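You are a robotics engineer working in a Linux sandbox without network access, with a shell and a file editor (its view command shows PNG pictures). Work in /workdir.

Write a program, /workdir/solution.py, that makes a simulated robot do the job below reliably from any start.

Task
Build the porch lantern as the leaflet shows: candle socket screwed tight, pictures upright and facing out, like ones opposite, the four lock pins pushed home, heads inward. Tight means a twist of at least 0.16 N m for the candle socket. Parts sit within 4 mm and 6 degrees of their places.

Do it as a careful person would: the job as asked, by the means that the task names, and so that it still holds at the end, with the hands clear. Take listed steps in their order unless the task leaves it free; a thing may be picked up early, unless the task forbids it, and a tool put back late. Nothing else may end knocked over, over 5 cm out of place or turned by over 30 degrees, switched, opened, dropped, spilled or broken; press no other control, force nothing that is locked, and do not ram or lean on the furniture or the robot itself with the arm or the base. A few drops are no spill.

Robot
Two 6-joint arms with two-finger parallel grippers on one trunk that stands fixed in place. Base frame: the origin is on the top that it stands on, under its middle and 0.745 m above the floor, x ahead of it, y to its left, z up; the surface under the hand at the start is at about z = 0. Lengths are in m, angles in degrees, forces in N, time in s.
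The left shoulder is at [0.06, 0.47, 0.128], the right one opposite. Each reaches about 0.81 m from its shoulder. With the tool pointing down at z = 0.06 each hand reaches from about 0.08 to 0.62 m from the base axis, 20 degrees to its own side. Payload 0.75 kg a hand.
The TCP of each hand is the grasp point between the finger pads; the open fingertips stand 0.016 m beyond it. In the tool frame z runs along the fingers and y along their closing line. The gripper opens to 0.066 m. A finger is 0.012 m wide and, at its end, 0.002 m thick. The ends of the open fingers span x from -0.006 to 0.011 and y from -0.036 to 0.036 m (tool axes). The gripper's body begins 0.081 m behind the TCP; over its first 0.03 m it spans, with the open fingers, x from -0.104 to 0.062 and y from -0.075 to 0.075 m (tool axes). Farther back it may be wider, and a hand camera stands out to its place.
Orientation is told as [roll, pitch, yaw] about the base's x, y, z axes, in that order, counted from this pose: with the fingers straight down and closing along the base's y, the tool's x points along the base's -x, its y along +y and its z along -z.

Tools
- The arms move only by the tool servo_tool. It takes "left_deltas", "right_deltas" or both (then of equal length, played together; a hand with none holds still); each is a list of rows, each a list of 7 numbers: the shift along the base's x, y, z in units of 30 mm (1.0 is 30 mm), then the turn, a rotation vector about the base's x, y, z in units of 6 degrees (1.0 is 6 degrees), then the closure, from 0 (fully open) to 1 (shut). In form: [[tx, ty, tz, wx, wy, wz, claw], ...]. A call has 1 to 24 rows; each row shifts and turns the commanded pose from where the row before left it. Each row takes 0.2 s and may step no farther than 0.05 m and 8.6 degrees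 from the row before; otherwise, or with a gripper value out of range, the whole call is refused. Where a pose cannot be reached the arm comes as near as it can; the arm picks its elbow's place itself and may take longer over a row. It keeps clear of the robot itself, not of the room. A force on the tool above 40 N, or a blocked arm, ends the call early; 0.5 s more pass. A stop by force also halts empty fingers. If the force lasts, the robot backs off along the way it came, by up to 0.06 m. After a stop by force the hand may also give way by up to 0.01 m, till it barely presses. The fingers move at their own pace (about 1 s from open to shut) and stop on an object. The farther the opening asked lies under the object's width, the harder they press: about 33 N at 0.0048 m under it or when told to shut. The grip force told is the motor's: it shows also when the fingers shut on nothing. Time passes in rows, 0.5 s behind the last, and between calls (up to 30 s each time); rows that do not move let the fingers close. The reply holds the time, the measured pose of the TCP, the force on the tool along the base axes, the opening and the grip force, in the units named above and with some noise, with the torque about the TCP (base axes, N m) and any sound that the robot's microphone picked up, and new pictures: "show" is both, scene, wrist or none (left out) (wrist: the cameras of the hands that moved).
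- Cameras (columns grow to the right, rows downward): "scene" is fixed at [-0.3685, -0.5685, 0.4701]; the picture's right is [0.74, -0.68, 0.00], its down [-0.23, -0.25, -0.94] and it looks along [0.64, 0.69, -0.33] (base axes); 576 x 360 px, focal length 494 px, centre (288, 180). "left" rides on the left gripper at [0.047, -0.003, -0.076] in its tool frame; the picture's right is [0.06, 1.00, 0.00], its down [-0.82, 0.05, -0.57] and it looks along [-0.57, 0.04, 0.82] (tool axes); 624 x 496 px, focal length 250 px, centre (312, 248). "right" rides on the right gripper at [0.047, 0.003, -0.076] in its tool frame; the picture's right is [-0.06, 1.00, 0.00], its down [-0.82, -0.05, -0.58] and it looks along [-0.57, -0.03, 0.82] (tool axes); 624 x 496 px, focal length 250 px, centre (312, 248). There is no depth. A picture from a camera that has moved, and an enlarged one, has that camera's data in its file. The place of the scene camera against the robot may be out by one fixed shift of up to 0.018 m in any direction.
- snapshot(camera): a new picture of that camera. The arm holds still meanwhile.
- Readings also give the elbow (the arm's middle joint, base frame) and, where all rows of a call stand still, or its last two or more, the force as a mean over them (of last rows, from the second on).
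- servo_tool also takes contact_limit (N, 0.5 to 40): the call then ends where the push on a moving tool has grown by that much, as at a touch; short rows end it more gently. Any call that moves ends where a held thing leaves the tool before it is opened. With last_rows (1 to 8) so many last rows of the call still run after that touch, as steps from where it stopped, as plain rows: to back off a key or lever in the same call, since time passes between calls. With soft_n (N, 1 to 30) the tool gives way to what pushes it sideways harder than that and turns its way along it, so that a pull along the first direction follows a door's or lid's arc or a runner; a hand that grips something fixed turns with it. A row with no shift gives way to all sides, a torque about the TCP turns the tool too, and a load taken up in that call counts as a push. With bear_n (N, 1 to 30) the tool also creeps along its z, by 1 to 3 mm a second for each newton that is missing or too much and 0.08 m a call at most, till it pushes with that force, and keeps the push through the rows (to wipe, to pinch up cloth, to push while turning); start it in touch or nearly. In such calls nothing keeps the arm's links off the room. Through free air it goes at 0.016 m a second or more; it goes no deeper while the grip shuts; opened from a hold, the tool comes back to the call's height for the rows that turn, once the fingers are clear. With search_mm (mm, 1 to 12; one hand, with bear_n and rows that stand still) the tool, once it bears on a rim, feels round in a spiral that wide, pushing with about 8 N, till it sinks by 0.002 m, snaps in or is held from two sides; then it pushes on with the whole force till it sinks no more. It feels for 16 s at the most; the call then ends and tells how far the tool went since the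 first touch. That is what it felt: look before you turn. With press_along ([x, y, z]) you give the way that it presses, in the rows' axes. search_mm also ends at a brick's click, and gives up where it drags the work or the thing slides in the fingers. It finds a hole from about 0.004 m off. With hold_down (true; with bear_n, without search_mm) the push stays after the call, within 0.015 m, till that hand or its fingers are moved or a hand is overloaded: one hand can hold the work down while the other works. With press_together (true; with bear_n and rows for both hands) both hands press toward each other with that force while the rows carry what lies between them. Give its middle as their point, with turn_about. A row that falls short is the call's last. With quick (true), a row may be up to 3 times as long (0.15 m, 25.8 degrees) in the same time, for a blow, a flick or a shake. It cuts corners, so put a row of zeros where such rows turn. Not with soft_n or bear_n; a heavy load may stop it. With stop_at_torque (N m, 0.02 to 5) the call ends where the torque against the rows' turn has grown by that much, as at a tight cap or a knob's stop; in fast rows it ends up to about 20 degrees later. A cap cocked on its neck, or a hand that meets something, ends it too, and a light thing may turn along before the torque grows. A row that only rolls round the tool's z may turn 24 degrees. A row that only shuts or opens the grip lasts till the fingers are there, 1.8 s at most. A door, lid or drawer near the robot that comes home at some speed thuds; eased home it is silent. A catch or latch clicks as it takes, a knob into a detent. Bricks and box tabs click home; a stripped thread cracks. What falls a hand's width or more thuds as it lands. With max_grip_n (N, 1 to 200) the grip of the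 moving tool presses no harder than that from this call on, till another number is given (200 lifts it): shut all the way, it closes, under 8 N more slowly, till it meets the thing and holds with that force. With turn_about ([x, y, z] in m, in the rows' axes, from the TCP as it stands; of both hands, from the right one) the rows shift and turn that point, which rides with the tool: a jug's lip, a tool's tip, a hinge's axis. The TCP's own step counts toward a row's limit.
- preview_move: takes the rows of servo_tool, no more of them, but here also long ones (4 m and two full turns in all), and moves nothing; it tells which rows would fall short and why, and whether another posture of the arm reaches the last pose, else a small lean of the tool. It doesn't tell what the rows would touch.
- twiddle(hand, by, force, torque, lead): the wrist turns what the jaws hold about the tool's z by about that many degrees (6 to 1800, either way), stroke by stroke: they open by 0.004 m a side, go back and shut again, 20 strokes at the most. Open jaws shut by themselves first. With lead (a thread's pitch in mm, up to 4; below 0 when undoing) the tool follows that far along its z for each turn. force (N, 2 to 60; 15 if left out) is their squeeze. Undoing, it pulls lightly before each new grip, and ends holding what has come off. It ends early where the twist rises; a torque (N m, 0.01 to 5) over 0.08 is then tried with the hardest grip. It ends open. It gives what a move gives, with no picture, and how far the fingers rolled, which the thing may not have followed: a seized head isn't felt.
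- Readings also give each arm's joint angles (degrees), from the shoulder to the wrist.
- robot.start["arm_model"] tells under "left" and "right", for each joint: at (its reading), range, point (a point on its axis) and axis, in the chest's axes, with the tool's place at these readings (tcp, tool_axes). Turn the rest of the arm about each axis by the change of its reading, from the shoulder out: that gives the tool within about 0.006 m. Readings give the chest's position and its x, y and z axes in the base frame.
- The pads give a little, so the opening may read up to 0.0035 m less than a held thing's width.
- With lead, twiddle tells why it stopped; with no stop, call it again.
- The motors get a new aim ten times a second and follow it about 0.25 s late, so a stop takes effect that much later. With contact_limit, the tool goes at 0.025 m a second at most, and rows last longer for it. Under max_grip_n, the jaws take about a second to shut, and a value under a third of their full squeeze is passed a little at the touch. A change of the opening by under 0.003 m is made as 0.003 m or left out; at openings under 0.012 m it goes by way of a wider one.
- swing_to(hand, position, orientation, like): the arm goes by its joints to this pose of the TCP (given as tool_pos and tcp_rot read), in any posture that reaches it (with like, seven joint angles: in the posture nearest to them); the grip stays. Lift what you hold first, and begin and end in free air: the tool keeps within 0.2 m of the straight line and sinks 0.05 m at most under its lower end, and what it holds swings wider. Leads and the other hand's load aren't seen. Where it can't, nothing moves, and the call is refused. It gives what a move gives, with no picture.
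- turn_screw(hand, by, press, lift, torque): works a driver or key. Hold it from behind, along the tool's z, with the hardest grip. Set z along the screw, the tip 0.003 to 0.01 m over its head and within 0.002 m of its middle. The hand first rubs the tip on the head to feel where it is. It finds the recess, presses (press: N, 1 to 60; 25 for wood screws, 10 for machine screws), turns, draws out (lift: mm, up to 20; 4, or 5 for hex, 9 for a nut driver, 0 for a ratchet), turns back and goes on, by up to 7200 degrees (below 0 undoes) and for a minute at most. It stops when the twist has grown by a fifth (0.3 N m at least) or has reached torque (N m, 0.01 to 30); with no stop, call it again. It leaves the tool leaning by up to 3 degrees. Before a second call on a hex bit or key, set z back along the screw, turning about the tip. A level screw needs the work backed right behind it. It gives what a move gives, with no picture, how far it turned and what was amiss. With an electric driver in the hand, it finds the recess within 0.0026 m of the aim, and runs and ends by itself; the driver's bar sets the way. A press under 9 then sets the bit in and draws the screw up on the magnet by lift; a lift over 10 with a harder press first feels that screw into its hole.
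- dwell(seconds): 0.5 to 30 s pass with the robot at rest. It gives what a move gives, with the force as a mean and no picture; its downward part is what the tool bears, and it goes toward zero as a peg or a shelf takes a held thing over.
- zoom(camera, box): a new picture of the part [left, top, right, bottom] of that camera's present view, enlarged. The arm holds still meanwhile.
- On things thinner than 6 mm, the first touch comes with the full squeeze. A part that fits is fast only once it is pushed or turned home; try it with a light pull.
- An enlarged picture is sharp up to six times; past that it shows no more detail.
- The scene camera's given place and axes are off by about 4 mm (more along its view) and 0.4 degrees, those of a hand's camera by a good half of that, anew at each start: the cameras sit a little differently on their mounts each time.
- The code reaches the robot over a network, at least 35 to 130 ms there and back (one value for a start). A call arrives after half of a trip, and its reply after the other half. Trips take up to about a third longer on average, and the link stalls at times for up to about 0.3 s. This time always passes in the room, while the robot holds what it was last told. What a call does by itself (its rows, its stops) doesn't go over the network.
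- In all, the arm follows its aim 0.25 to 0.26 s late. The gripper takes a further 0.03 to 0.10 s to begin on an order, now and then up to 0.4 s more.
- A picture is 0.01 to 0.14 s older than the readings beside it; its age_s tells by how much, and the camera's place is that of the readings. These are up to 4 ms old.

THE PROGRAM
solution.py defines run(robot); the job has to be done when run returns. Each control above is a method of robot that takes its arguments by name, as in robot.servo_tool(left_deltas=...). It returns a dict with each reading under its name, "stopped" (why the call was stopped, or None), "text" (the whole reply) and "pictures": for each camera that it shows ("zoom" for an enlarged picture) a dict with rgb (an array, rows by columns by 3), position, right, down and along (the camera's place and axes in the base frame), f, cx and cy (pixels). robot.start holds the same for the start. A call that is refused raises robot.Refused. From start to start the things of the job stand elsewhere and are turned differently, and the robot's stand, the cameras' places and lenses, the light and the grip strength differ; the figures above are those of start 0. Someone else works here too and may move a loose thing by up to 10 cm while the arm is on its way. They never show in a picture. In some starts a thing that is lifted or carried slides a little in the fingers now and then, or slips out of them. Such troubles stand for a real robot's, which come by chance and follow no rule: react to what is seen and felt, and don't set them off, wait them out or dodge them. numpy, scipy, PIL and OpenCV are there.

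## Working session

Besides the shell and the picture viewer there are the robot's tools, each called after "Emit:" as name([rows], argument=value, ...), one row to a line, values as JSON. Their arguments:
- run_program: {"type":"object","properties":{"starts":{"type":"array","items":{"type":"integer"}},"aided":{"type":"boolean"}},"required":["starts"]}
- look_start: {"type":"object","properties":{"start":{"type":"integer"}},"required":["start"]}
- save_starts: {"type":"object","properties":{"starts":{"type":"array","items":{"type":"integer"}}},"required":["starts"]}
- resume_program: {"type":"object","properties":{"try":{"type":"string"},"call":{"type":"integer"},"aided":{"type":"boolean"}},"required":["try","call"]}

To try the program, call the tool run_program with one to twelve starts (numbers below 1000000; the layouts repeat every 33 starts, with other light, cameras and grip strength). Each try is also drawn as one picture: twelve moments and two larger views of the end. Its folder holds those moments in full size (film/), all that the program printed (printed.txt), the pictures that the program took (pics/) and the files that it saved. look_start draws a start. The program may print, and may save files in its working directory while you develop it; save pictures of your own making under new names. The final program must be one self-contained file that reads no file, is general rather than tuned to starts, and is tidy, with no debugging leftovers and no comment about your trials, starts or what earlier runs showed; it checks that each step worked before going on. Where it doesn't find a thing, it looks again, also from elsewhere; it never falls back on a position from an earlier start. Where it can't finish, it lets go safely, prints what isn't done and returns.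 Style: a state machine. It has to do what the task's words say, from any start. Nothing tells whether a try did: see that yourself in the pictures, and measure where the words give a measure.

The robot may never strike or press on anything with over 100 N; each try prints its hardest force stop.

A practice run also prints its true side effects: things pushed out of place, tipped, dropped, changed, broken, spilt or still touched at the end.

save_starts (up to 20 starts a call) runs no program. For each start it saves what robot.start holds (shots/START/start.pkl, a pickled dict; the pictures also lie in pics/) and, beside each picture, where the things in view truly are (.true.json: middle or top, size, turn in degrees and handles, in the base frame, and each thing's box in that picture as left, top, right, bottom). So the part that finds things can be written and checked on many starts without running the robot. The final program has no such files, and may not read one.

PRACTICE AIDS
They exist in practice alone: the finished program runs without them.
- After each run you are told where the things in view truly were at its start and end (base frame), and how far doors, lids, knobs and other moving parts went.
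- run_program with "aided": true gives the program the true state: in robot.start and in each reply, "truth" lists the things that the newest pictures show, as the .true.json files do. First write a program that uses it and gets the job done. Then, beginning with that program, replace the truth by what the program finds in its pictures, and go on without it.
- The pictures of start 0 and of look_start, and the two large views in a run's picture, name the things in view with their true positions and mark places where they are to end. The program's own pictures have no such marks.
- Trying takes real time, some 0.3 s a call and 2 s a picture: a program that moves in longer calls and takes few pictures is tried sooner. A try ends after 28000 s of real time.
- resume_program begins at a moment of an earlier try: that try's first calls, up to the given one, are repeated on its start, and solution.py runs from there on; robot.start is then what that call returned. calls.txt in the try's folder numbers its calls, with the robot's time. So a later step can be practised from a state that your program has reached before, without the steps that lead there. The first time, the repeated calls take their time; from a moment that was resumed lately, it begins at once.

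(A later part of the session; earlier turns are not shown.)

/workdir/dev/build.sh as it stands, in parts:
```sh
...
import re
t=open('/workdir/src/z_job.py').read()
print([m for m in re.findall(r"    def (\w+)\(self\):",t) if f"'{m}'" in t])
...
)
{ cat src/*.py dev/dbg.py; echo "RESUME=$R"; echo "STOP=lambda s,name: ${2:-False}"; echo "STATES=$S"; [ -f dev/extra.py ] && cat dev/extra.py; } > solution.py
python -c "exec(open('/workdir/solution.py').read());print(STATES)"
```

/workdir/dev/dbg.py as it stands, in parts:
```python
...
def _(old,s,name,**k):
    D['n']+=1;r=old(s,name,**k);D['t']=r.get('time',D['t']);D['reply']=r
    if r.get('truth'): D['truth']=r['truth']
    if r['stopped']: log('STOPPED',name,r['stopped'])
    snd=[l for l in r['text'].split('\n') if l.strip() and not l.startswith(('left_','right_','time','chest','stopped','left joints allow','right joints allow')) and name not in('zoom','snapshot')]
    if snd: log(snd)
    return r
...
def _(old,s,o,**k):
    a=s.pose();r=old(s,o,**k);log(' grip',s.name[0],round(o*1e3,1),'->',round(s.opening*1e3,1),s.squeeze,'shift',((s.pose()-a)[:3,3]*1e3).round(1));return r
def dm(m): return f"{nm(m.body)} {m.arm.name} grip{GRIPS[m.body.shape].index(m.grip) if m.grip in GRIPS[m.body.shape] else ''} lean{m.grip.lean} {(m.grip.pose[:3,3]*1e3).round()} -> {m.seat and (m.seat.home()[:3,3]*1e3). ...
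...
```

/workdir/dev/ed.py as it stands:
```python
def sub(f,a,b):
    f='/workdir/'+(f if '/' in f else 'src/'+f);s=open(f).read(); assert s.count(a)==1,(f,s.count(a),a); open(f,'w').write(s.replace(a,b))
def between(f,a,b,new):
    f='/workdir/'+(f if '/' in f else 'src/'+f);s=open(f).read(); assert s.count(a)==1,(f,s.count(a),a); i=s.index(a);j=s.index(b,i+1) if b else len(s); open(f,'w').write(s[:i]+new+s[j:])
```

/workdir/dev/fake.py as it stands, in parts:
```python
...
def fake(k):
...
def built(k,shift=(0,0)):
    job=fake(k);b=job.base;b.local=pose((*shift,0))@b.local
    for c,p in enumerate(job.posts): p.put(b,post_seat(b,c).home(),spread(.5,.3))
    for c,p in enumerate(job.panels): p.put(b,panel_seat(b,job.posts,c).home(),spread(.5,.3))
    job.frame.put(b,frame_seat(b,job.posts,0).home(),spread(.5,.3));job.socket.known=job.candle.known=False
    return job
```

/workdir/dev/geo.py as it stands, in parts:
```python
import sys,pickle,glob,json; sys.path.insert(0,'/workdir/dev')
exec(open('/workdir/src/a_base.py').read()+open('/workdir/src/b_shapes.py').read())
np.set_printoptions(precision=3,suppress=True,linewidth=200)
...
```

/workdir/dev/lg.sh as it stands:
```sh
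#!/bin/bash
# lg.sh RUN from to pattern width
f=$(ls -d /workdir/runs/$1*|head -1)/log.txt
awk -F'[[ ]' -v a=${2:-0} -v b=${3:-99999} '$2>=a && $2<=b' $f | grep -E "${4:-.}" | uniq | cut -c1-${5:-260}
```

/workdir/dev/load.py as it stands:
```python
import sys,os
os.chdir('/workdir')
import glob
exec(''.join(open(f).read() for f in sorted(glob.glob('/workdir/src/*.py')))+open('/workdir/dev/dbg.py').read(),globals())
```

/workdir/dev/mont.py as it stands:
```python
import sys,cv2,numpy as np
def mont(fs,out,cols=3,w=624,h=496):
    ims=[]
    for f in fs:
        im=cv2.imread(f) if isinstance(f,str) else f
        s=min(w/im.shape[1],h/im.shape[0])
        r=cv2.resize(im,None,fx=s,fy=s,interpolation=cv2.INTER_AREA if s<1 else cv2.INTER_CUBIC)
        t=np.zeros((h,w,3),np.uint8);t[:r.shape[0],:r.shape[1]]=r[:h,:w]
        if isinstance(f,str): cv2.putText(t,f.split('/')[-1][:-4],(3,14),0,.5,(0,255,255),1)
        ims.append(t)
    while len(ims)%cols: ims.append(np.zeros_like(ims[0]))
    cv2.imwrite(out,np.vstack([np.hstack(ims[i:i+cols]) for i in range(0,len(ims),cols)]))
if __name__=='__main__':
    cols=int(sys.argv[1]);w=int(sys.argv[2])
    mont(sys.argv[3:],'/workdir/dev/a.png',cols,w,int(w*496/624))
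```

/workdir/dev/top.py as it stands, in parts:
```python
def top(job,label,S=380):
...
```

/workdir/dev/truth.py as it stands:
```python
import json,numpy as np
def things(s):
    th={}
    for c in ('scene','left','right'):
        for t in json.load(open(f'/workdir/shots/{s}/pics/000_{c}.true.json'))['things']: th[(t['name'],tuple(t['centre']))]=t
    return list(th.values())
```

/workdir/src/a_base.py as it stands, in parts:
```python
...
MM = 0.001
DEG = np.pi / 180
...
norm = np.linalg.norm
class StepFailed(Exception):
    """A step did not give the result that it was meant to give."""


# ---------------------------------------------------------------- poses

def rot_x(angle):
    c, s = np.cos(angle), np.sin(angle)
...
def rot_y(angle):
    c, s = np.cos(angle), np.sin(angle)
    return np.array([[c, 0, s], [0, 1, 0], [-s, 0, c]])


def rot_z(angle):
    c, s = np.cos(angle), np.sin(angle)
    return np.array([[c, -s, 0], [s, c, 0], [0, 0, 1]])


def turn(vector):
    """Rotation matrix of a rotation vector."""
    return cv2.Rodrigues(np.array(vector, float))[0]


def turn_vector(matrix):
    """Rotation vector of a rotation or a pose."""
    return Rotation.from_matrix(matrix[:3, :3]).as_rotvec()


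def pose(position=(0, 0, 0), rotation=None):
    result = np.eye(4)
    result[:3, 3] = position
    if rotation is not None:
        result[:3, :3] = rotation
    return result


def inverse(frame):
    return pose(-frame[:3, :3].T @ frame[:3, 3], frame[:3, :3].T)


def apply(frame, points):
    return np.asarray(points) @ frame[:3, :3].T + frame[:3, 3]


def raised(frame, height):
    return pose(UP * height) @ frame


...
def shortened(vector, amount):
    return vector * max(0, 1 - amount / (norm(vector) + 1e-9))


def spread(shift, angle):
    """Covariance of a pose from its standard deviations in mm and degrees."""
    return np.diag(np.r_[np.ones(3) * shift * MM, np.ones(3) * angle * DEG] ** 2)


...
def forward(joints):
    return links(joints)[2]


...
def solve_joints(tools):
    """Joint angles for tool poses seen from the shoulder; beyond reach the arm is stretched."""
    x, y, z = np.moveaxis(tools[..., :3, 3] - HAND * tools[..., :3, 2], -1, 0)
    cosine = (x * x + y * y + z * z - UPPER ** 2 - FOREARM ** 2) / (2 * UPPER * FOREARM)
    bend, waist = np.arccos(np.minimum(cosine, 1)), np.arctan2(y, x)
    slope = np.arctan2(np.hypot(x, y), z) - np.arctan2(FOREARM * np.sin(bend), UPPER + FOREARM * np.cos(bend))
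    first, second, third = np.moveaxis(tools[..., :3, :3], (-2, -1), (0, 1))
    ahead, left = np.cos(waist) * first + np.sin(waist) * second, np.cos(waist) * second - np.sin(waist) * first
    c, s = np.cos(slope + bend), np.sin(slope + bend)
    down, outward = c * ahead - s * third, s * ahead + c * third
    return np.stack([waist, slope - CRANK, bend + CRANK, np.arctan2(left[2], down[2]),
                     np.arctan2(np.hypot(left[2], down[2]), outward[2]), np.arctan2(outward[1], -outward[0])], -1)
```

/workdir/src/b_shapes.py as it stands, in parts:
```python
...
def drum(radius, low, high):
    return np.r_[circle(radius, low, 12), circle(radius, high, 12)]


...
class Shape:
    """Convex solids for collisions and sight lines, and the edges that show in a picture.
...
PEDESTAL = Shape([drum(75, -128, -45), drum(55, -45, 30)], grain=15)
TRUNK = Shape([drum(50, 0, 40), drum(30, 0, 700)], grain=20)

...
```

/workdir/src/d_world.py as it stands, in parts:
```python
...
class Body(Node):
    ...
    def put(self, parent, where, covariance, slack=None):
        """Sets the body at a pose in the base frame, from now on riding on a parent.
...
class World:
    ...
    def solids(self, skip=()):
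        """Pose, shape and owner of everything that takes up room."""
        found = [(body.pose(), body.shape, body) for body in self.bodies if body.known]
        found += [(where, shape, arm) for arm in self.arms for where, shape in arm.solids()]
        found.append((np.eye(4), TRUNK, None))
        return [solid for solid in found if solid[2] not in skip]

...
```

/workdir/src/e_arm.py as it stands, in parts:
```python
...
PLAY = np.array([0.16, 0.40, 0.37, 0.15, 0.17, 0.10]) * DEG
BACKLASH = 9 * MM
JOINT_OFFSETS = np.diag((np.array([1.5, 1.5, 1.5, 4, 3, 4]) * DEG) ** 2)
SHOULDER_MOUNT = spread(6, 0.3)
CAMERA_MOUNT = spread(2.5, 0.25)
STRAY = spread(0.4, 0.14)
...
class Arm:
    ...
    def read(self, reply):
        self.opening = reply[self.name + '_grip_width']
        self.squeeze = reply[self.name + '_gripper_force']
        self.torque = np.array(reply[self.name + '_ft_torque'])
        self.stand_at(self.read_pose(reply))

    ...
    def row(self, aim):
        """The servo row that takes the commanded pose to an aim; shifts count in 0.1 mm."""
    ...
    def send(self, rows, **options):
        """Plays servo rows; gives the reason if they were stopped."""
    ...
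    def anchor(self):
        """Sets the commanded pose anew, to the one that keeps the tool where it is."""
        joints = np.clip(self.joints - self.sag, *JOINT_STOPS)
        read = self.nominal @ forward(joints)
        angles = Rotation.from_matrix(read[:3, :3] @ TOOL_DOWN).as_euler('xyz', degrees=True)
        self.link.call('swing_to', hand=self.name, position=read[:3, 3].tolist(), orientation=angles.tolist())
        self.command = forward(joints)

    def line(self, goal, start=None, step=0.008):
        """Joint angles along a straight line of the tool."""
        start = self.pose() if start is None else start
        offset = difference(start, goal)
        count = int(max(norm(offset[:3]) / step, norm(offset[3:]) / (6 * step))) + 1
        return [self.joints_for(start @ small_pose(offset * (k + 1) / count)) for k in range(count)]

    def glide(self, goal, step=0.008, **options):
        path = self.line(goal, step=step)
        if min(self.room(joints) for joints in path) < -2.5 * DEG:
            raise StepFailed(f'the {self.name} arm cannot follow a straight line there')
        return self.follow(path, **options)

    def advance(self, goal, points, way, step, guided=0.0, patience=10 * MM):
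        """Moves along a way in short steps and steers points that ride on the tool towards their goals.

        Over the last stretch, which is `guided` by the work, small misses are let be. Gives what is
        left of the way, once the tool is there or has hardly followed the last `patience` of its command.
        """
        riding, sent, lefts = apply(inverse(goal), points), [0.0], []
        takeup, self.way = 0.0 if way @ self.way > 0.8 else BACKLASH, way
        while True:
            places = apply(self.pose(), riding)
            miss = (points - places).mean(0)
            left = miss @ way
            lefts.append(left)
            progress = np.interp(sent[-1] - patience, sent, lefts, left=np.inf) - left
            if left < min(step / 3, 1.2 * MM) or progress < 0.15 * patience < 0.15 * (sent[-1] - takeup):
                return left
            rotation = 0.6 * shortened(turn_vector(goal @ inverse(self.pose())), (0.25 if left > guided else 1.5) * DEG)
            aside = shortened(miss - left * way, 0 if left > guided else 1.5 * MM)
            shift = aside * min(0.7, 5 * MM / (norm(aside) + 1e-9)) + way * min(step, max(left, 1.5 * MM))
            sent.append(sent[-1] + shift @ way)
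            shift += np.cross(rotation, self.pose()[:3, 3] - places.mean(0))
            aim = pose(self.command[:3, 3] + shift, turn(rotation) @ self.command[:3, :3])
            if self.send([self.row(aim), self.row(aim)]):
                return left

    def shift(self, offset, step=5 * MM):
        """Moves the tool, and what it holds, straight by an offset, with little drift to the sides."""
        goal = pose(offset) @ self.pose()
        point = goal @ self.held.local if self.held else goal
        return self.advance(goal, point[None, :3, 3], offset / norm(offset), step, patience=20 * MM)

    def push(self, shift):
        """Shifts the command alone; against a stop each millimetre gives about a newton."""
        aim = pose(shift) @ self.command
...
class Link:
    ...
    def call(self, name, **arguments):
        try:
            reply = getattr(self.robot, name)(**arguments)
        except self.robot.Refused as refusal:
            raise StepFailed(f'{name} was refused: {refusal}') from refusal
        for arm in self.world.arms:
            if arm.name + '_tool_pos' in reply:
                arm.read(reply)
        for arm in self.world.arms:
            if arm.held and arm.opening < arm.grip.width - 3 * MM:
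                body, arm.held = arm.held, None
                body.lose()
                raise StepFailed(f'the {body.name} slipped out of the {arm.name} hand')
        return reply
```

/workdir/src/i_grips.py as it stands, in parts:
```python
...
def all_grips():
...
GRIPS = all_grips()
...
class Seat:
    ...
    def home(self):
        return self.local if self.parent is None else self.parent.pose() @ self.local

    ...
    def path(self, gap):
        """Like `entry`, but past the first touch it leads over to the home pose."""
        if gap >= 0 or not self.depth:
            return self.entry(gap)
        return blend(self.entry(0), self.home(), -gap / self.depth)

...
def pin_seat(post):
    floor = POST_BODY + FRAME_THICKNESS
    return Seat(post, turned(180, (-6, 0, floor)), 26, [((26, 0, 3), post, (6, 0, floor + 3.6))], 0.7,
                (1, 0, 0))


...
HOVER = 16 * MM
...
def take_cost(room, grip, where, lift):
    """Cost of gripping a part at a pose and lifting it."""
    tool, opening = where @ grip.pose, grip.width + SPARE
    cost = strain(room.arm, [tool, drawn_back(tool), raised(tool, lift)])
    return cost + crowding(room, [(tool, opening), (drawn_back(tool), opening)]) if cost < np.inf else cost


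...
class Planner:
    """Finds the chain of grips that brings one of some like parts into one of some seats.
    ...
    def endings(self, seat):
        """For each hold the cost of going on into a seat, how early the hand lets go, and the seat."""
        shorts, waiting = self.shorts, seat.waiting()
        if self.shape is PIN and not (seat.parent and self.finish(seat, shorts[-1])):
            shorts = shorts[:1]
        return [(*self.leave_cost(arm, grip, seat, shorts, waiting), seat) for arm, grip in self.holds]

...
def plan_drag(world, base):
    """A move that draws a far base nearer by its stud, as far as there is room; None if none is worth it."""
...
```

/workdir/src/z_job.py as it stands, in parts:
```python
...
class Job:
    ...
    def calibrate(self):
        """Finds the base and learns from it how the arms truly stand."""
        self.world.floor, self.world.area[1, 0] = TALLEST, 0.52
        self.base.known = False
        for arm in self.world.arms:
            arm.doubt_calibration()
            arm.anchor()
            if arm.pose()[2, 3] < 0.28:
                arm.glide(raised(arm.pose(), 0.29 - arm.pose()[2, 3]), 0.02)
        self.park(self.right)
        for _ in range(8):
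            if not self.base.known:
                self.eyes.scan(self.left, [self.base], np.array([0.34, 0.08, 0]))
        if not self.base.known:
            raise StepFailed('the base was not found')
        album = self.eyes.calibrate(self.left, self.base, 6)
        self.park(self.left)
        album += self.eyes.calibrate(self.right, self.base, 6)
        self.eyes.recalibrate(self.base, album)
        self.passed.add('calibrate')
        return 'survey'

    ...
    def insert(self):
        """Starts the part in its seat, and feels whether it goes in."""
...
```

```bash
cd /workdir; cat > dev/lf.sh <<'E'
#!/bin/bash
# lf.sh RUN from to bodyname [width]: log with only that body's fits
dev/lg.sh $1 $2 $3 "." 900 | grep -v "stops so far" | sed 's/real [0-9]* cpu [0-9]*//' | awk -v B="$4" '{ if ($4 ~ /^o[0-9]/) { n=split($0,a,"|"); s=$1" "$4" "$5" "$6; for(i=1;i<=n;i++) if (match(a[i],B)) { s=s" "substr(a[i],RSTART) }; print s } else print }' | sed -E "s/ Mz .* w / w /; s/ eq \[.*//; s/ p[0-9]+ [0-9]+s\]/]/" | grep -v "^\[[0-9]*\] == \(choose\|approach\|grasp\|release\|verify\|recover\)" | cut -c1-${5:-260}
E
chmod +x dev/lf.sh; dev/lf.sh 034_start4 172 262 "socket|base" | head -60; echo; dev/lf.sh 034_start9 1630 1662 "pin2|post" 300
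```

```text
[179]  adv l left -0.1 (lat|left|F) 1.9|21.2|1 2.3|16.9|3 0.1|14.4|1 0.5|11.1|2 0.1|10.0|3 0.1|7.6|3 0.1|5.1|3 0.4|2.8|3 0.6|-0.1|-1 rot [-0.2 -0.1  0.2] w 56.1
[180]  grip l 0.0 -> 40.7 26.9 shift [ 0.2 -0.1 -0.7]
[181 o051 left z2.0 socket 325 0.95 s0.5 0.4
[186]  adv l left -1.8 (lat|left|F) 1.0|16.1|2 0.9|11.2|3 0.1|5.8|2 1.2|4.0|4 0.1|-1.8|4 rot [0.4 0.4 0.1] w 40.7
[187 o052 left z2.0 socket 325 0.93 s0.1 0.0
[187] == carry 
[190]  mv l 17  at [313.   46.8  84.3] miss [-0.8  0.7 -6.4] [0.6 0.5 0.2] F [9.2, -14.5, -1.6] w 40.7
[191]  mv l 1  at [313.6  46.9  85.4] miss [-0.2  0.8 -5.3] [0.8 0.3 0.1] F [1.8, -2.9, -7.7] w 40.7
[191] == align 
[192 o053 left z2.0 base 39 0.95 s0.1 0.0 socket 331 0.93 s0.1 0.1
[192]  doubt 0.57 miss [[-0.4, 0.0, 11.3]] inhand [-0.5 -0.2  0.9 -0.1  0.4  0. ]
[193 o054 left z2.3 base 43 0.96 s0.1 0.0 socket 372 0.92 s0.1 0.0
[194 o055 scene z6.0 base 166 0.86 s1.2 13.2 socket 103 0.84 s1.0 0.6
[194]  doubt 0.31 miss [[-0.3, -0.3, 11.8]] inhand [-0.7 -0.2  1.  -0.1  0.6  0. ]
[194] == insert 
[197]  adv l left 0.5 (lat|left|F) 1.5|3.6|-2 0.2|1.2|-1 0.1|0.5|0 rot [-0.1 -0.3  0.1] w 40.7
[198 o056 left z2.0 base 38 0.96 s0.3 0.1 socket 329 0.92 s0.2 0.0
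[198]  doubt 0.32 miss [[0.1, -1.3, 10.5]] inhand [-0.6 -0.2  1.  -0.1  0.6  0. ]
[205]  adv l left 13.3 (lat|left|F) 0.8|15.1|-0 0.4|14.1|-0 0.2|13.5|0 0.0|13.1|0 0.6|13.1|-3 0.9|13.1|-1 0.9|13.3|-2 rot [-0.6 -0.3  0. ] w 40.7
[205]  doubt 0.34 miss [[0.9, 0.1, 6.3]] inhand [-0.6 -0.2  1.  -0.1  0.6  0. ]
[205] FAILED insert the socket did not go in
[209]  adv l left -2.5 (lat|left|F) 0.9|5.5|4 1.9|2.8|5 0.3|-2.5|5 rot [ 0.2  0.2 -0. ] w 40.7
[210] PLAN 0.5 socket left grip143 lean0 [ 0.  0. 33.] -> [314.  46.  34.] short0 1s
[210] == carry 
[213]  mv l 11  at [313.7  47.2  85. ] miss [-0.9  1.3 -5. ] [0.5 0.2 0.3] F [7.6, -10.5, -2.2] w 40.7
[213] == align 
[214 o057 left z2.0 base 78 0.83 s0.4 0.2 socket 329 0.92 s0.2 0.1
[214]  doubt 0.47 miss [[0.0, 2.3, 11.0]] inhand [-0.6 -0.2  0.9 -0.1  0.4  0.1]
[215 o058 left z2.3 base 23 0.96 s0.1 0.0 socket 373 0.92 s0.0 0.0
[216 o059 scene z6.0 base 193 0.90 s0.4 0.0 socket 121 0.87 s0.5 0.4
[216]  doubt 0.39 miss [[-0.0, 2.2, 11.0]] inhand [-0.6 -0.2  0.9 -0.1  0.4  0.1]
[217 o060 scene z6.0 base 248 0.90 s0.7 0.4 socket 121 0.87 s0.3 0.1
[217]  doubt 0.39 miss [[0.0, 2.1, 11.0]] inhand [-0.5 -0.2  0.9 -0.   0.4  0.1]
[217] == insert 
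[217]  adv l left 1.0 (lat|left|F)  rot [ 0.4 -0.   0.4] w 40.7
[218 o061 left z2.0 base 78 0.81 s0.3 0.1 socket 330 0.92 s0.1 0.0
[218]  doubt 0.36 miss [[-0.1, 2.3, 11.1]] inhand [-0.6 -0.2  0.9 -0.   0.4  0.1]
[219 o062 left z2.3 base 23 0.96 s0.1 0.0 socket 375 0.91 s0.1 0.0
[240]  adv l left 2.6 (lat|left|F) 0.6|18.3|-2 0.9|18.3|0 0.8|16.8|1 0.6|16.4|1 0.2|16.3|-1 0.2|15.6|2 1.0|15.4|1 0.5|14.5|2 1.1|14.1|-0 0.8|13.7|2 0.2|12.1|3 0.3|10.6|3 0.9|7.8|2 1.0|6.1|3 1.3|4.5|2 1.0|3.2|6 1.0|3.2|9 1.0|3.2|14 1.0|3.1|14 1.2|2.7|14 1.4|2.6
[240]  doubt 0.39 miss [[-0.5, -1.3, -4.4]] inhand [-0.6 -0.2  0.9 -0.   0.4  0.1]
[240] == screw 
[241]  mv l 1 C at [313.9  44.7  69.8] miss [0. 0. 0.] [0. 0. 0.] F [-0.5, 2.1, -2.1] w 40.3
[244] == regrip 
[245]  mv l 1 C at [311.4  48.   68.9] miss [0. 0. 0.] [0. 0. 0.] F [1.5, -2.6, 0.5] w 40.0
[246]  grip l 56.0 -> 56.1 0.0 shift [0.2 0.1 0.2]
[252]  adv l left 0.8 (lat|left|F) 0.5|22.8|4 0.0|20.2|5 0.2|15.8|5 0.8|10.7|6 0.6|4.7|6 0.3|0.8|5 rot [0.5 0.3 0. ] w 56.1
[255 o063 left z1.5 base 188 0.81 s0.5 0.2 socket 226 0.88 s0.9 1.1

[1632]  mv r 25  at [331.2  79.8 295.8] miss [-3.1 -0.9 -3.1] [-0.3  0.3  0. ] F [-3.7, -11.6, -4.4] w 18.7
[1633 o269 right z4.1 post2 77 0.77 s0.4 0.3 pin2 54 0.63 s2.3 0.8 pin2 53 0.77 s0.6 1.2
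[1633]  doubt 1.31 miss [[-8.2, -1.7, 9.4]] inhand [-0.4 -1.2  2.8 -1.9  1.2 -0.5]
[1634 o270 right z4.4 post2 82 0.81 s0.4 0.1 pin2 57 0.75 s0.2 0.2 pin2 57 0.74 s0.2 0.4
[1634]  doubt 1.24 miss [[-8.1, -1.6, 9.3]] inhand [-0.3 -1.   2.7 -2.   1.1 -0.6]
[1636]  mv r 13  at [287.2 119.9 263.7] miss [ 1.1 -0.2 -5.5] [-0.4  0.5  0.2] F [-0.8, -15.3, -2.4] w 18.7
[1637 o271 right z3.7 post2 54 0.95 s0.6 0.3 pin2 21 0.78 s0.9 0.7 post1 73 0.78 s1.2 0.3
[1637]  doubt 0.54 miss [[-8.8, -2.2, 8.9]] inhand [-0.7 -1.5  2.9 -2.   1.2 -0.4]
[1638 o272 right z4.2 post2 57 0.95 s0.3 0.0 pin2 23 0.77 s0.4 0.1 post1 61 0.74 s0.8 0.2
[1638] == insert 
[1642]  adv l left -0.5 (lat|left|F) 0.4|8.2|4 0.6|5.4|1 0.5|2.0|4 0.8|-0.5|5 rot [-0.   0.2  0. ] w 12.7
[1643 o273 left z2.1 post2 29 0.87 s0.2 0.0 pin2 15 0.51 s0.7 BAD 0.3 pin2 26 0.91 s1.1 4.5 post1 36 0.93 s0.3 0.1 postholder 27 0.81 s0.4 0.1
[1643]  doubt 2.37 miss [[-7.9, -2.6, 3.7]] inhand [-0.6 -3.8  6.8 -3.1  1.1 -0.1]
[1644 o274 left z2.1 post2 29 0.86 s0.2 0.0 pin2 34 0.90 s0.2 0.3 postholder 22 0.75 s0.2 0.0
[1659] STOPPED servo_tool stopped in row 2 (left hand): the force on the tool passed its limit at 40 N (the readings are from after the stop); the commanded pose is now the measured one
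[1659]  adv l left 7.7 (lat|left|F) 5.0|14.7|1 4.8|14.8|4 4.9|14.5|3 4.7|14.5|5 4.8|14.0|1 4.8|13.2|3 4.9|12.9|0 4.4|11.9|5 4.3|11.8|10 4.3|9.5|12 4.6|8.8|7 4.4|8.4|13 4.3|8.1|10 4.3|7.7|14 4.5|8.2|1 rot [-0.8 -0.5 -0.5] w 12.7
[1659]  doubt 1.80 miss [[-0.7, -2.0, 4.0]] inhand [-0.5 -3.8  7.  -2.9  1.1 -0. ]
[1659] FAILED insert the pin did not go in
```

```bash
cd /workdir; dev/lf.sh 034_start19 1470 1523 "pin0" 300; python dev/mont.py 3 620 runs/034_start19/o245.jpg runs/034_start19/o247.jpg runs/034_start19/o249.jpg runs/034_start9/o272.jpg runs/034_start9/o274.jpg runs/034_start4/o056.jpg
```

```text
[1470]  adv l left -0.1 (lat|left|F) 2.8|2.0|3 3.1|-0.1|5 rot [ 0.1  0.3 -0.1] w 12.9
[1471 o243 left z2.0 pin0 29 0.74 s0.4 0.0 pin0 24 0.84 s0.6 0.6
[1471]  doubt 0.28 miss [[-7.0, 1.5, -0.1]] inhand [-0.8 -0.9 -0.  -0.9  0.8  0.4]
[1472 o244 left z2.0 pin0 30 0.82 s0.3 0.0
[1482]  adv l left 0.1 (lat|left|F) 2.1|14.3|-6 0.9|14.6|3 4.2|12.4|6 2.4|11.7|11 1.3|10.3|12 1.0|7.9|12 0.4|5.5|12 0.5|3.5|12 0.7|1.6|13 1.0|0.1|13 rot [-0.4 -0.3  0.3] w 12.9
[1482]  doubt 0.34 miss [[5.6, -4.0, 0.2]] inhand [-0.8 -0.9 -0.  -0.9  0.7  0.4]
[1482] == press 
[1483]  adv l left 0.6 (lat|left|F) 1.2|0.6|12 rot [-0.4 -0.3  0.3] w 12.9
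[1484]  mv l 1 C at [486.8 257.5 212.4] miss [0. 0. 0.] [0. 0. 0.] F [2.1, -1.8, 1.1] w 12.9
[1485]  grip l 22.0 -> 21.9 0.0 shift [ 0.  -0.  -0.1]
[1489]  adv l left 0.8 (lat|left|F) 0.9|21.2|5 0.8|13.1|5 0.5|6.5|6 1.4|0.8|6 rot [-0.2 -0.1  0.1] w 21.9
[1490 o245 left z2.4 pin0 90 0.77 s0.6 0.5
[1490] SEATED pin0 [-17.3   0.    0.1   1.5   0.4   0.2] dd 0.37 fast False base [434.1 219.5] 63.0
[1490] MOVE pin0 left grip lean0 [ 8. -2. 24.] -> [509. 248. 186.] short0
[1491]  grip l 57.1 -> 56.7 0.0 shift [-1.5 -0.8  0. ]
[1494]  mv l 17  at [499.2 248.3 280. ] miss [ 0.1  0.2 -0.6] [0.2 0.  0.1] F [-7.1, 2.4, -3.8] w 56.7
[1495 o246 left z3.2 pin0 83 0.68 s1.0 0.4 pin0 84 0.68 s0.5 0.5
[1497]  mv l 8  at [501.  249.3 230.3] miss [ 1.6 -0.7 -5.4] [ 0.5  0.3 -0.1] F [18.0, -9.5, 7.0] w 56.7
[1498 o247 left z2.4 pin0 87 0.59 s0.5 0.1 pin0 87 0.57 s0.4 0.3
[1498] == pinch 
[1504]  adv l left 0.0 (lat|left|F) 1.0|16.3|5 0.3|13.3|6 0.2|9.4|6 0.1|5.9|5 0.3|3.0|5 0.1|0.0|6 rot [ 0.2  0.2 -0.3] w 56.7
[1505]  grip l 45.1 -> 44.7 0.1 shift [-0.4  0.2 -0.1]
[1507]  grip l 0.0 -> 0.0 25.4 shift [ 1.  -0.1  2.6]
[1508]  grip l 14.0 -> 14.1 0.0 shift [ 0.1 -0.1 -0.1]
[1513]  adv l left 0.4 (lat|left|F) 1.3|21.2|7 0.2|15.0|7 0.0|9.2|7 0.5|3.2|8 0.4|0.4|9 rot [0.1 0.3 0.2] w 14.1
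[1513] FAILED pinch the pin did not go home
[1515] MOVE pin0 left grip lean0 [ 8.  2. 24.] -> [509. 248. 186.] short0
[1516]  grip l 56.9 -> 57.3 0.1 shift [-0.  -0.   0.3]
[1519]  mv l 14  at [501.9 254.8 281. ] miss [0.9 1.1 0.2] [ 0.  -0.1  0.1] F [11.1, -5.9, 7.2] w 57.3
[1520 o248 left z3.2 pin0 83 0.28 s2.3 BAD 1.2 pin0 82 0.28 s1.0 BAD 1.4
[1521 o249 left z1.8 pin0 46 0.01 s1.0 BAD 0.2 pin0 45 0.28 s1.7 BAD 1.9
[1521] FAILED approach the pin is not where it was
[1523] MOVE pin0 left grip lean16 [ 8.  0. 26.] -> [509. 248. 186.] short0
```

View /workdir/dev/a.png

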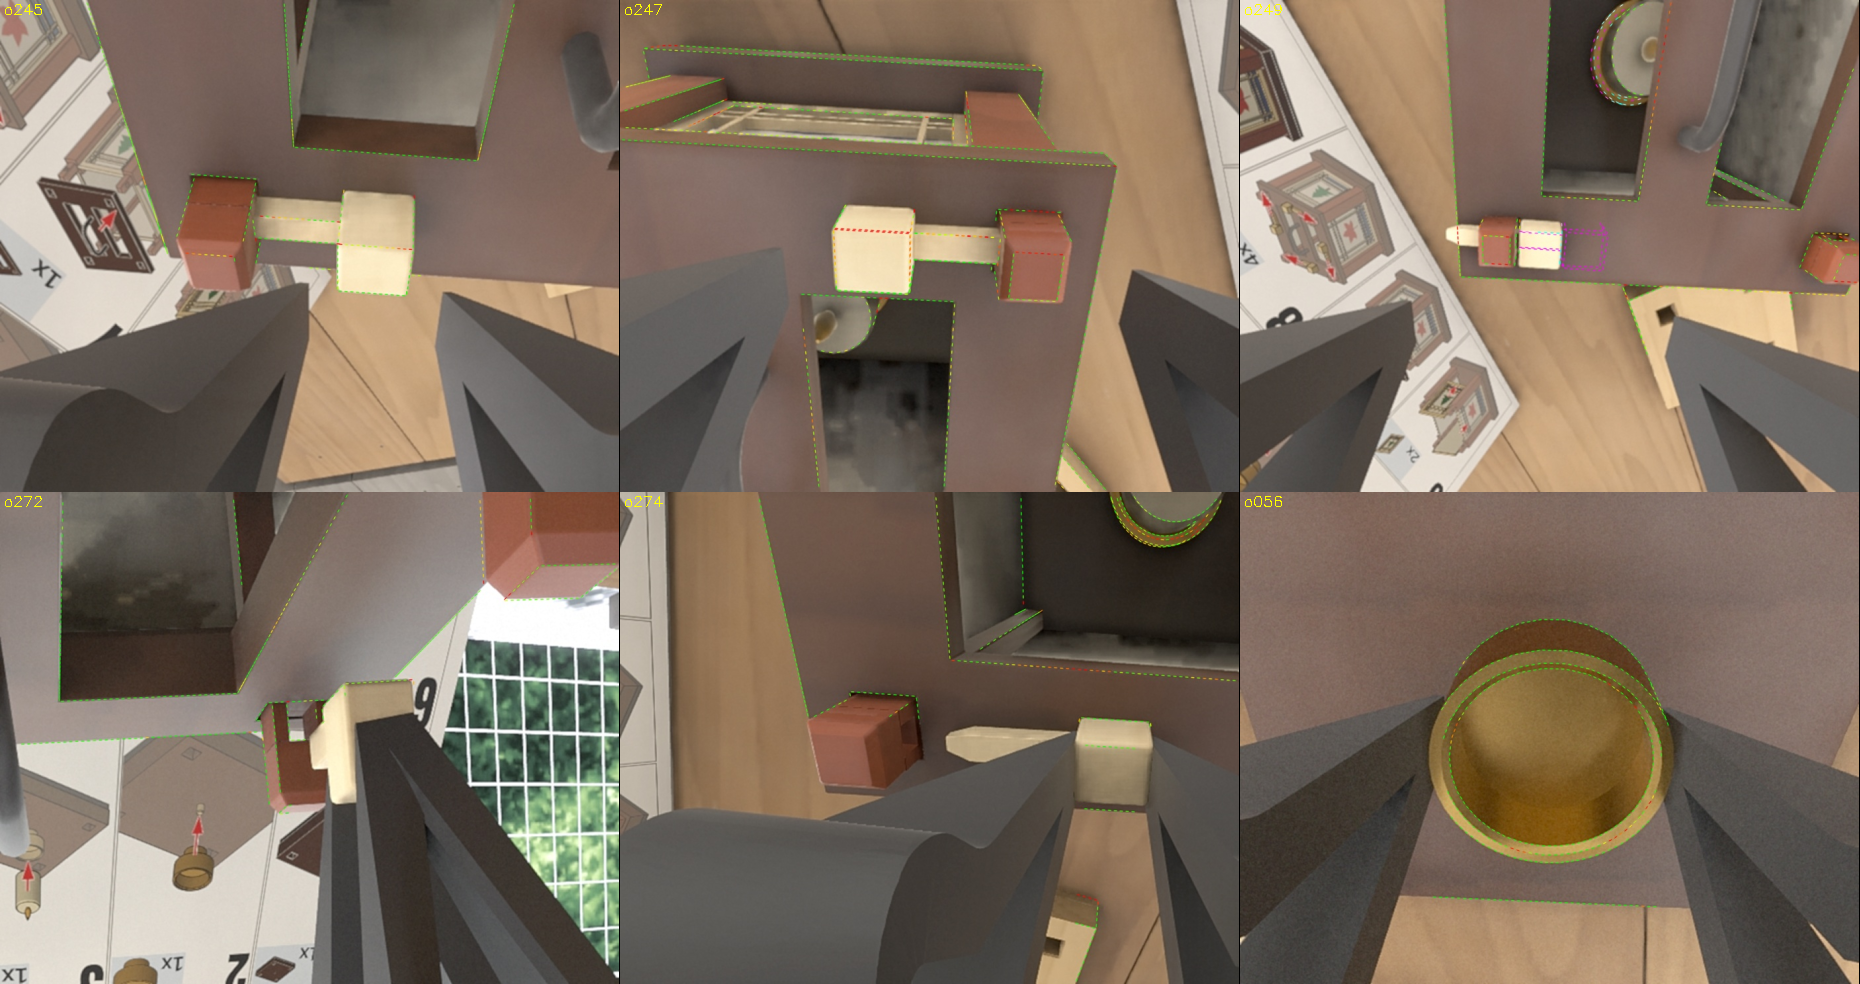

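```bash
cd /workdir; cat > /tmp/e1.py <<'E'
import sys;sys.path.insert(0,'/workdir/dev')
from ed import *
sub('a_base.py','''    """A step did not give the result that it was meant to give."""
''','''    """A step did not give the result that it was meant to give."""


class Refusal(StepFailed):
    """The robot did not take a call, and nothing moved."""
''')
sub('a_base.py','np.arccos(np.minimum(cosine, 1))','np.arccos(np.clip(cosine, -1, 1))')
sub('b_shapes.py','TRUNK = Shape([drum(50, 0, 40), drum(30, 0, 700)], grain=20)','TRUNK = Shape([drum(48, 0, 50), drum(41, 0, 600) @ rot_y(25 * DEG) + (0, 0, 50)], grain=20)')
sub('d_world.py','found.append((np.eye(4), TRUNK, None))','found.append((np.eye(4), TRUNK, self))')
sub('e_arm.py',"raise StepFailed(f'{name} was refused: {refusal}') from refusal","raise Refusal(f'{name} was refused: {refusal}') from refusal")
sub('e_arm.py','''        self.link.call('swing_to', hand=self.name, position=read[:3, 3].tolist(), orientation=angles.tolist())
        self.command = forward(joints)
''','''        with contextlib.suppress(Refusal):
            self.link.call('swing_to', hand=self.name, position=read[:3, 3].tolist(), orientation=angles.tolist())
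            self.command = forward(joints)
''')
between('e_arm.py','    def line(self, goal','    def shift(self','''    def advance(self, goal, points, way, step, guided=0.0, patience=10 * MM):
        """Moves along a way in short steps and steers points that ride on the tool towards their goals.

        Over the last stretch, which is `guided` by the work, small misses are let be. Gives what is left
        of the way, once the tool is there or has met a force in the last `patience` of its command.
        """
        riding, sent, lefts, forces, steered = apply(inverse(goal), points), [0.0], [], [], np.zeros(3)
        takeup, self.way = 0.0 if way @ self.way > 0.8 else BACKLASH, way

        def stalled(stretch):
            progress = np.interp(sent[-1] - stretch, sent, lefts) - lefts[-1]
            return sent[-1] - takeup > stretch and progress < 0.15 * stretch

        while True:
            places = apply(self.pose(), riding)
            miss = (points - places).mean(0)
            left = miss @ way
            lefts.append(left)
            forces.append(-self.force @ way)
            pushing = forces[-1] - np.interp(sent[-1] - patience, sent, forces) > FELT_FORCE
            if left < min(step / 3, 1.2 * MM) or stalled(patience if pushing else 2 * patience):
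                return left
            rotation = 0.6 * shortened(turn_vector(goal @ inverse(self.pose())), (0.25 if left > guided else 1.5) * DEG)
            aside = shortened(miss - left * way, 0 if left > guided else 1.5 * MM)
            steering = limited(steered + limited(0.7 * aside, 5 * MM), MOST_STEERING) - steered
            shift, steered = steering + way * min(step, max(left, 1.5 * MM)), 0.95 * (steered + steering)
            sent.append(sent[-1] + shift @ way)
            shift += np.cross(rotation, self.pose()[:3, 3] - places.mean(0))
            aim = pose(self.command[:3, 3] + shift, turn(rotation) @ self.command[:3, :3])
            if self.send([self.row(aim), self.row(aim)]):
                return left

''')
sub('e_arm.py',"self.squeeze = reply[self.name + '_gripper_force']","self.force = np.array(reply[self.name + '_wrist_force'])")
sub('e_arm.py','BACKLASH = 9 * MM\n','BACKLASH = 9 * MM\nMOST_STEERING = 14 * MM\nFELT_FORCE = 3.0\n')
sub('a_base.py','def spread(shift','''def limited(vector, length):
    return vector - shortened(vector, length)


def spread(shift''')
sub('z_job.py','''            arm.anchor()
            if arm.pose()[2, 3] < 0.28:
                arm.glide(raised(arm.pose(), 0.29 - arm.pose()[2, 3]), 0.02)
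''','')
sub('dev/dbg.py',"s.squeeze,","D['reply'][s.name+'_gripper_force'],")
sub('dev/dbg.py',"'left joints allow','right joints allow'))","'left joints allow','right joints allow')) and 'stops so far' not in l")
E
python /tmp/e1.py; grep -n "glide\|\.line(" src/*.py dev/dbg.py; grep -h "stops so far" runs/034_start9/log.txt | tail -1 | cut -c1-400; cat dev/top.py; python dev/top.py "[2,29,3,12,18,32]"
```

```text
dev/dbg.py:42:        cv2.line(im,tuple(a.astype(int)),tuple(b.astype(int)),(0 if fit.good else 255,int(255*min(1,2*m)),int(255*min(1,2-2*m))),1,cv2.LINE_AA,4)
[1837 p303 2558s] ['stops so far: 1, the hardest at 40 N']
def top(job,label,S=380):
    im=np.full((S,int(S*1.45),3),255,np.uint8);k=S/.8
    P=lambda p:np.c_[(.72-p[:,1])*k,(.72-p[:,0])*k].astype(np.int32)
    for b in job.world.bodies:
        if b.known:
            c={'base':(0,0,0),'pin':(0,0,255),'socket':(0,160,200),'candle':(200,0,200),'frame':(120,120,120)}.get(b.name,(200,100,0))
            cv2.polylines(im,[cv2.convexHull(P(b.corners()))],True,c,1)
    for a in job.world.arms:
        for r in(.075,.5,.58): cv2.circle(im,tuple(int(v) for v in P(a.nominal[None,:3,3])[0]),int(r*k),(200,230,200))
    cv2.putText(im,label,(5,20),0,.6,(0,0,0));return im
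```

View /workdir/dev/a.png

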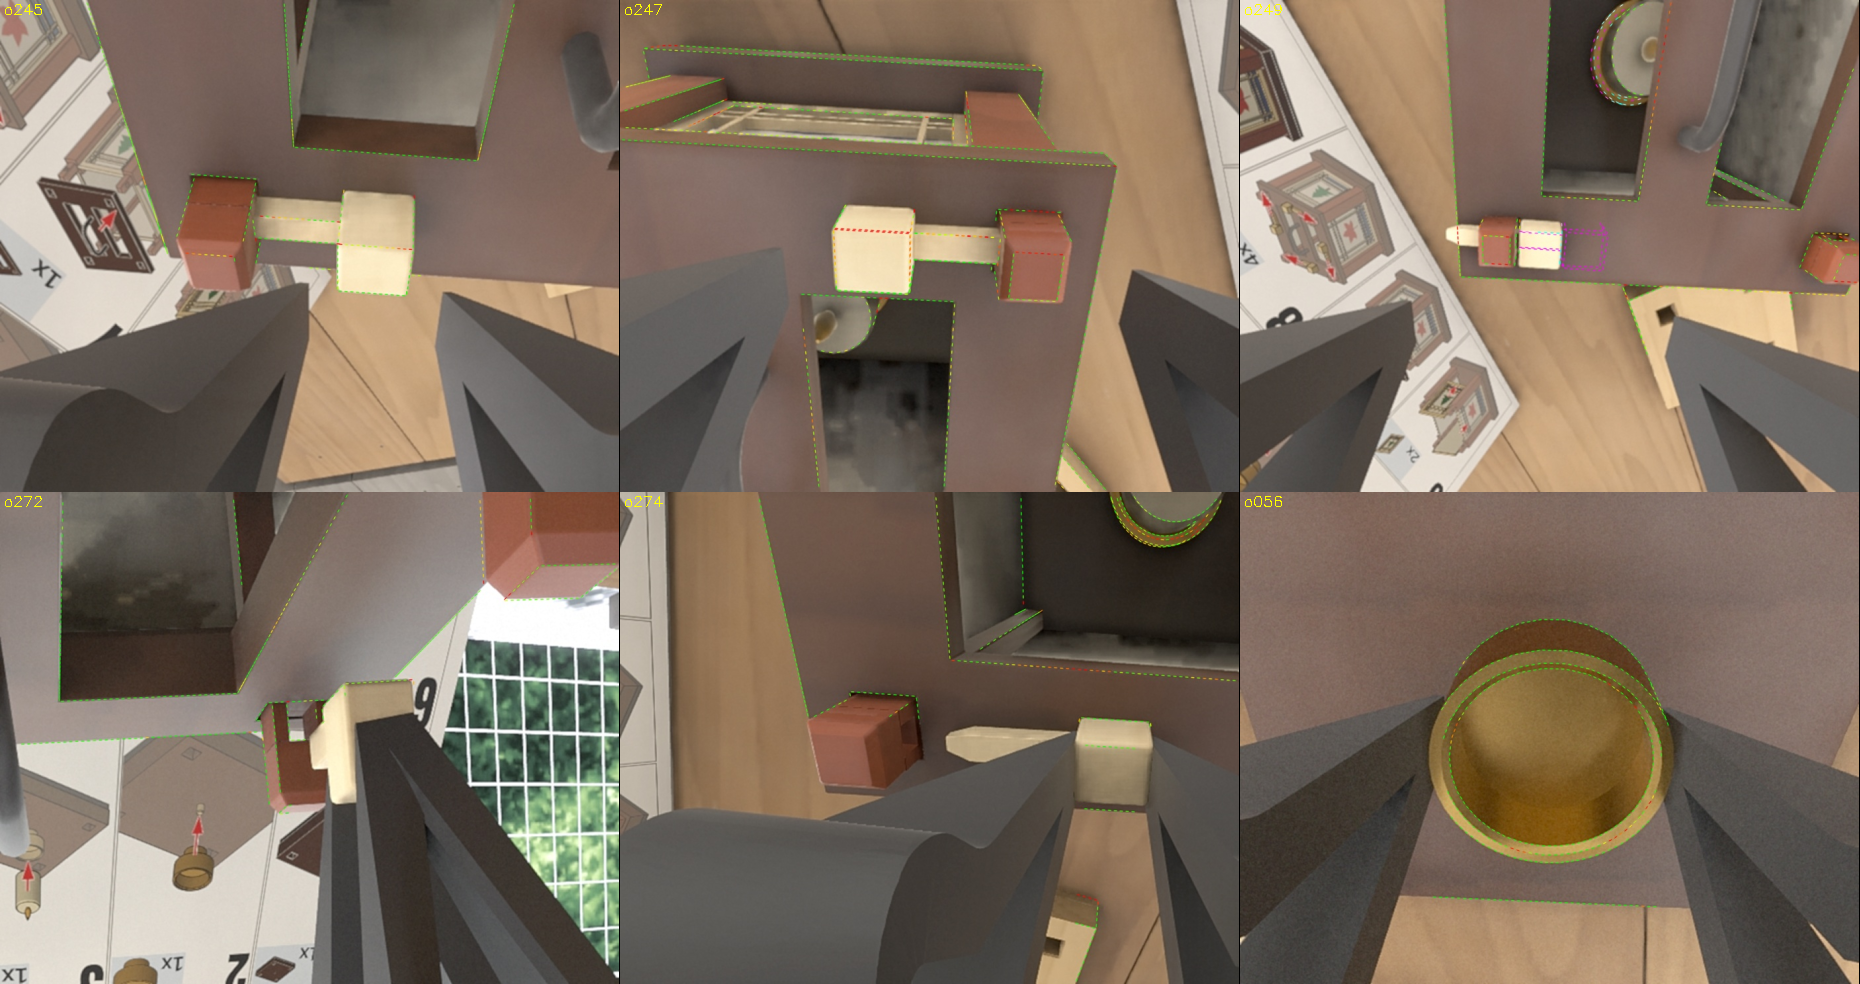

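```bash
cd /workdir; cat > /tmp/t2.py <<'E'
exec(open('/workdir/dev/fake.py').read());exec(open('/workdir/dev/top.py').read());D['quiet']=1
ims=[]
for k in eval(sys.argv[1]):
    job=fake(k);b=job.base;m=plan_drag(job.world,b);im=top(job,str(k)+' %s'%(b.pose()[:2,3]*1e3).round(),300)
    if m: b.local=m.seat.home();im=np.minimum(im,top(job,'',300)//2+127)
    ims.append(im)
cv2.imwrite('dev/a.png',np.vstack([np.hstack(ims[i:i+3]) for i in range(0,len(ims),3)]))
E
python /tmp/t2.py "[2,29,3,12,18,32]"
```

```text
(no output)
```

View /workdir/dev/a.png

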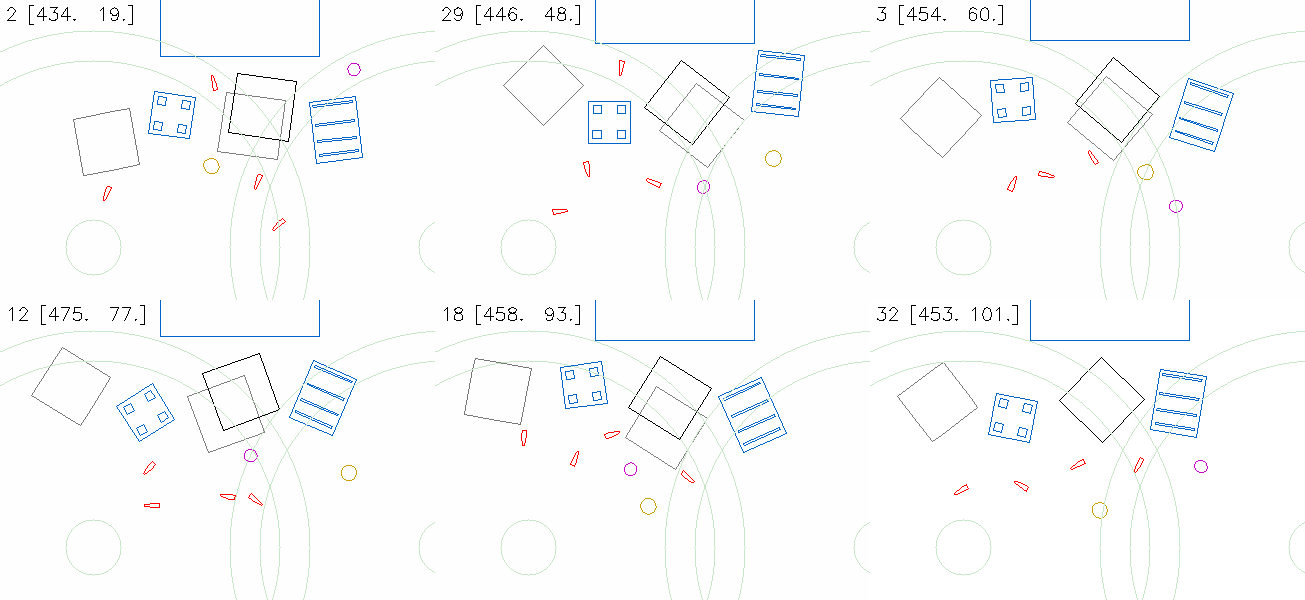

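```bash
cd /workdir; cat > /tmp/t3.py <<'E'
exec(open('/workdir/dev/fake.py').read());D['quiet']=1
if len(sys.argv)>2:
    LEANS=LEANS+(-48,);GRIPS.update(all_grips())
job=built(2);b=job.base
for x in (job.holder,job.rack,job.leaflet): x.known=False
for p in job.pins[1:]: p.known=False
pin=job.pins[0];pin.put(None,pose((.25,.4,0)),spread(.5,.3))
rng=np.random.default_rng(int(sys.argv[1]));out=[]
t=time.time()
while time.time()-t<170:
    b.local=pose((rng.uniform(.33,.46),rng.uniform(-.02,.16),0),rot_z(rng.uniform(0,np.pi/2)))
    P=Planner(job.world,[pin],[]);ok=np.array([take_cost(P.rooms[a,pin],g,pose((.3,.25*a.side,0),rot_z(y)),HOVER)<np.inf for a,g in P.holds for y in [0]])
    for post in job.posts:
        s=pin_seat(post);d=[norm((post.pose()-a.nominal)[:2,3]) for a in job.world.arms]
        if min(d)<.55: continue
        e=np.array([x[0] for x in P.endings(s)])+P.awkwardness
        h=P.holds[int(e.argmin())]
        print('%.3f %.3f %.3f'%(min(d),*d),'%.1f'%e.min(),(e<np.inf).sum(),h[0].name,h[1].lean,flush=True)
E
(python /tmp/t3.py 1 > /tmp/m1.txt & python /tmp/t3.py 1 x > /tmp/m2.txt; wait); python - <<'E'
import numpy as np
for f in ('/tmp/m1.txt','/tmp/m2.txt'):
    r=[l.split() for l in open(f)];a=np.array([[float(x) for x in l[:5]] for l in r]);print(f,len(a))
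    for lo in np.arange(.55,.68,.01):
        s=a[(a[:,0]>=lo)&(a[:,0]<lo+.01)]
        if len(s): print('%.2f'%lo,len(s),'none',(s[:,3]==np.inf).sum(),'cost>3',(s[:,3]>3).sum(),'med %.1f'%np.median(s[:,3]),'n',np.median(s[:,4]))
E
```

```text
/tmp/m1.txt 230
0.55 35 none 0 cost>3 0 med 1.9 n 20.0
0.56 49 none 1 cost>3 1 med 1.8 n 14.0
0.57 38 none 0 cost>3 0 med 1.8 n 11.5
0.58 27 none 0 cost>3 0 med 1.7 n 15.0
0.59 24 none 1 cost>3 1 med 1.8 n 13.0
0.60 10 none 2 cost>3 2 med 2.0 n 9.5
0.61 16 none 3 cost>3 3 med 1.9 n 10.0
0.62 10 none 5 cost>3 5 med inf n 3.5
0.63 12 none 6 cost>3 6 med inf n 1.0
0.64 4 none 4 cost>3 4 med inf n 0.0
0.65 3 none 3 cost>3 3 med inf n 0.0
0.66 2 none 2 cost>3 2 med inf n 0.0
/tmp/m2.txt 205
0.55 29 none 0 cost>3 0 med 1.9 n 21.0
0.56 44 none 1 cost>3 1 med 1.9 n 15.0
0.57 34 none 0 cost>3 0 med 1.8 n 14.0
0.58 23 none 0 cost>3 0 med 1.7 n 17.0
0.59 21 none 1 cost>3 1 med 1.8 n 15.0
0.60 10 none 2 cost>3 2 med 2.0 n 11.5
0.61 16 none 3 cost>3 3 med 1.9 n 12.0
0.62 9 none 5 cost>3 5 med inf n 0.0
0.63 11 none 5 cost>3 5 med 2.5 n 2.0
0.64 3 none 3 cost>3 3 med inf n 0.0
0.65 3 none 3 cost>3 3 med inf n 0.0
0.66 2 none 2 cost>3 2 med inf n 0.0
```

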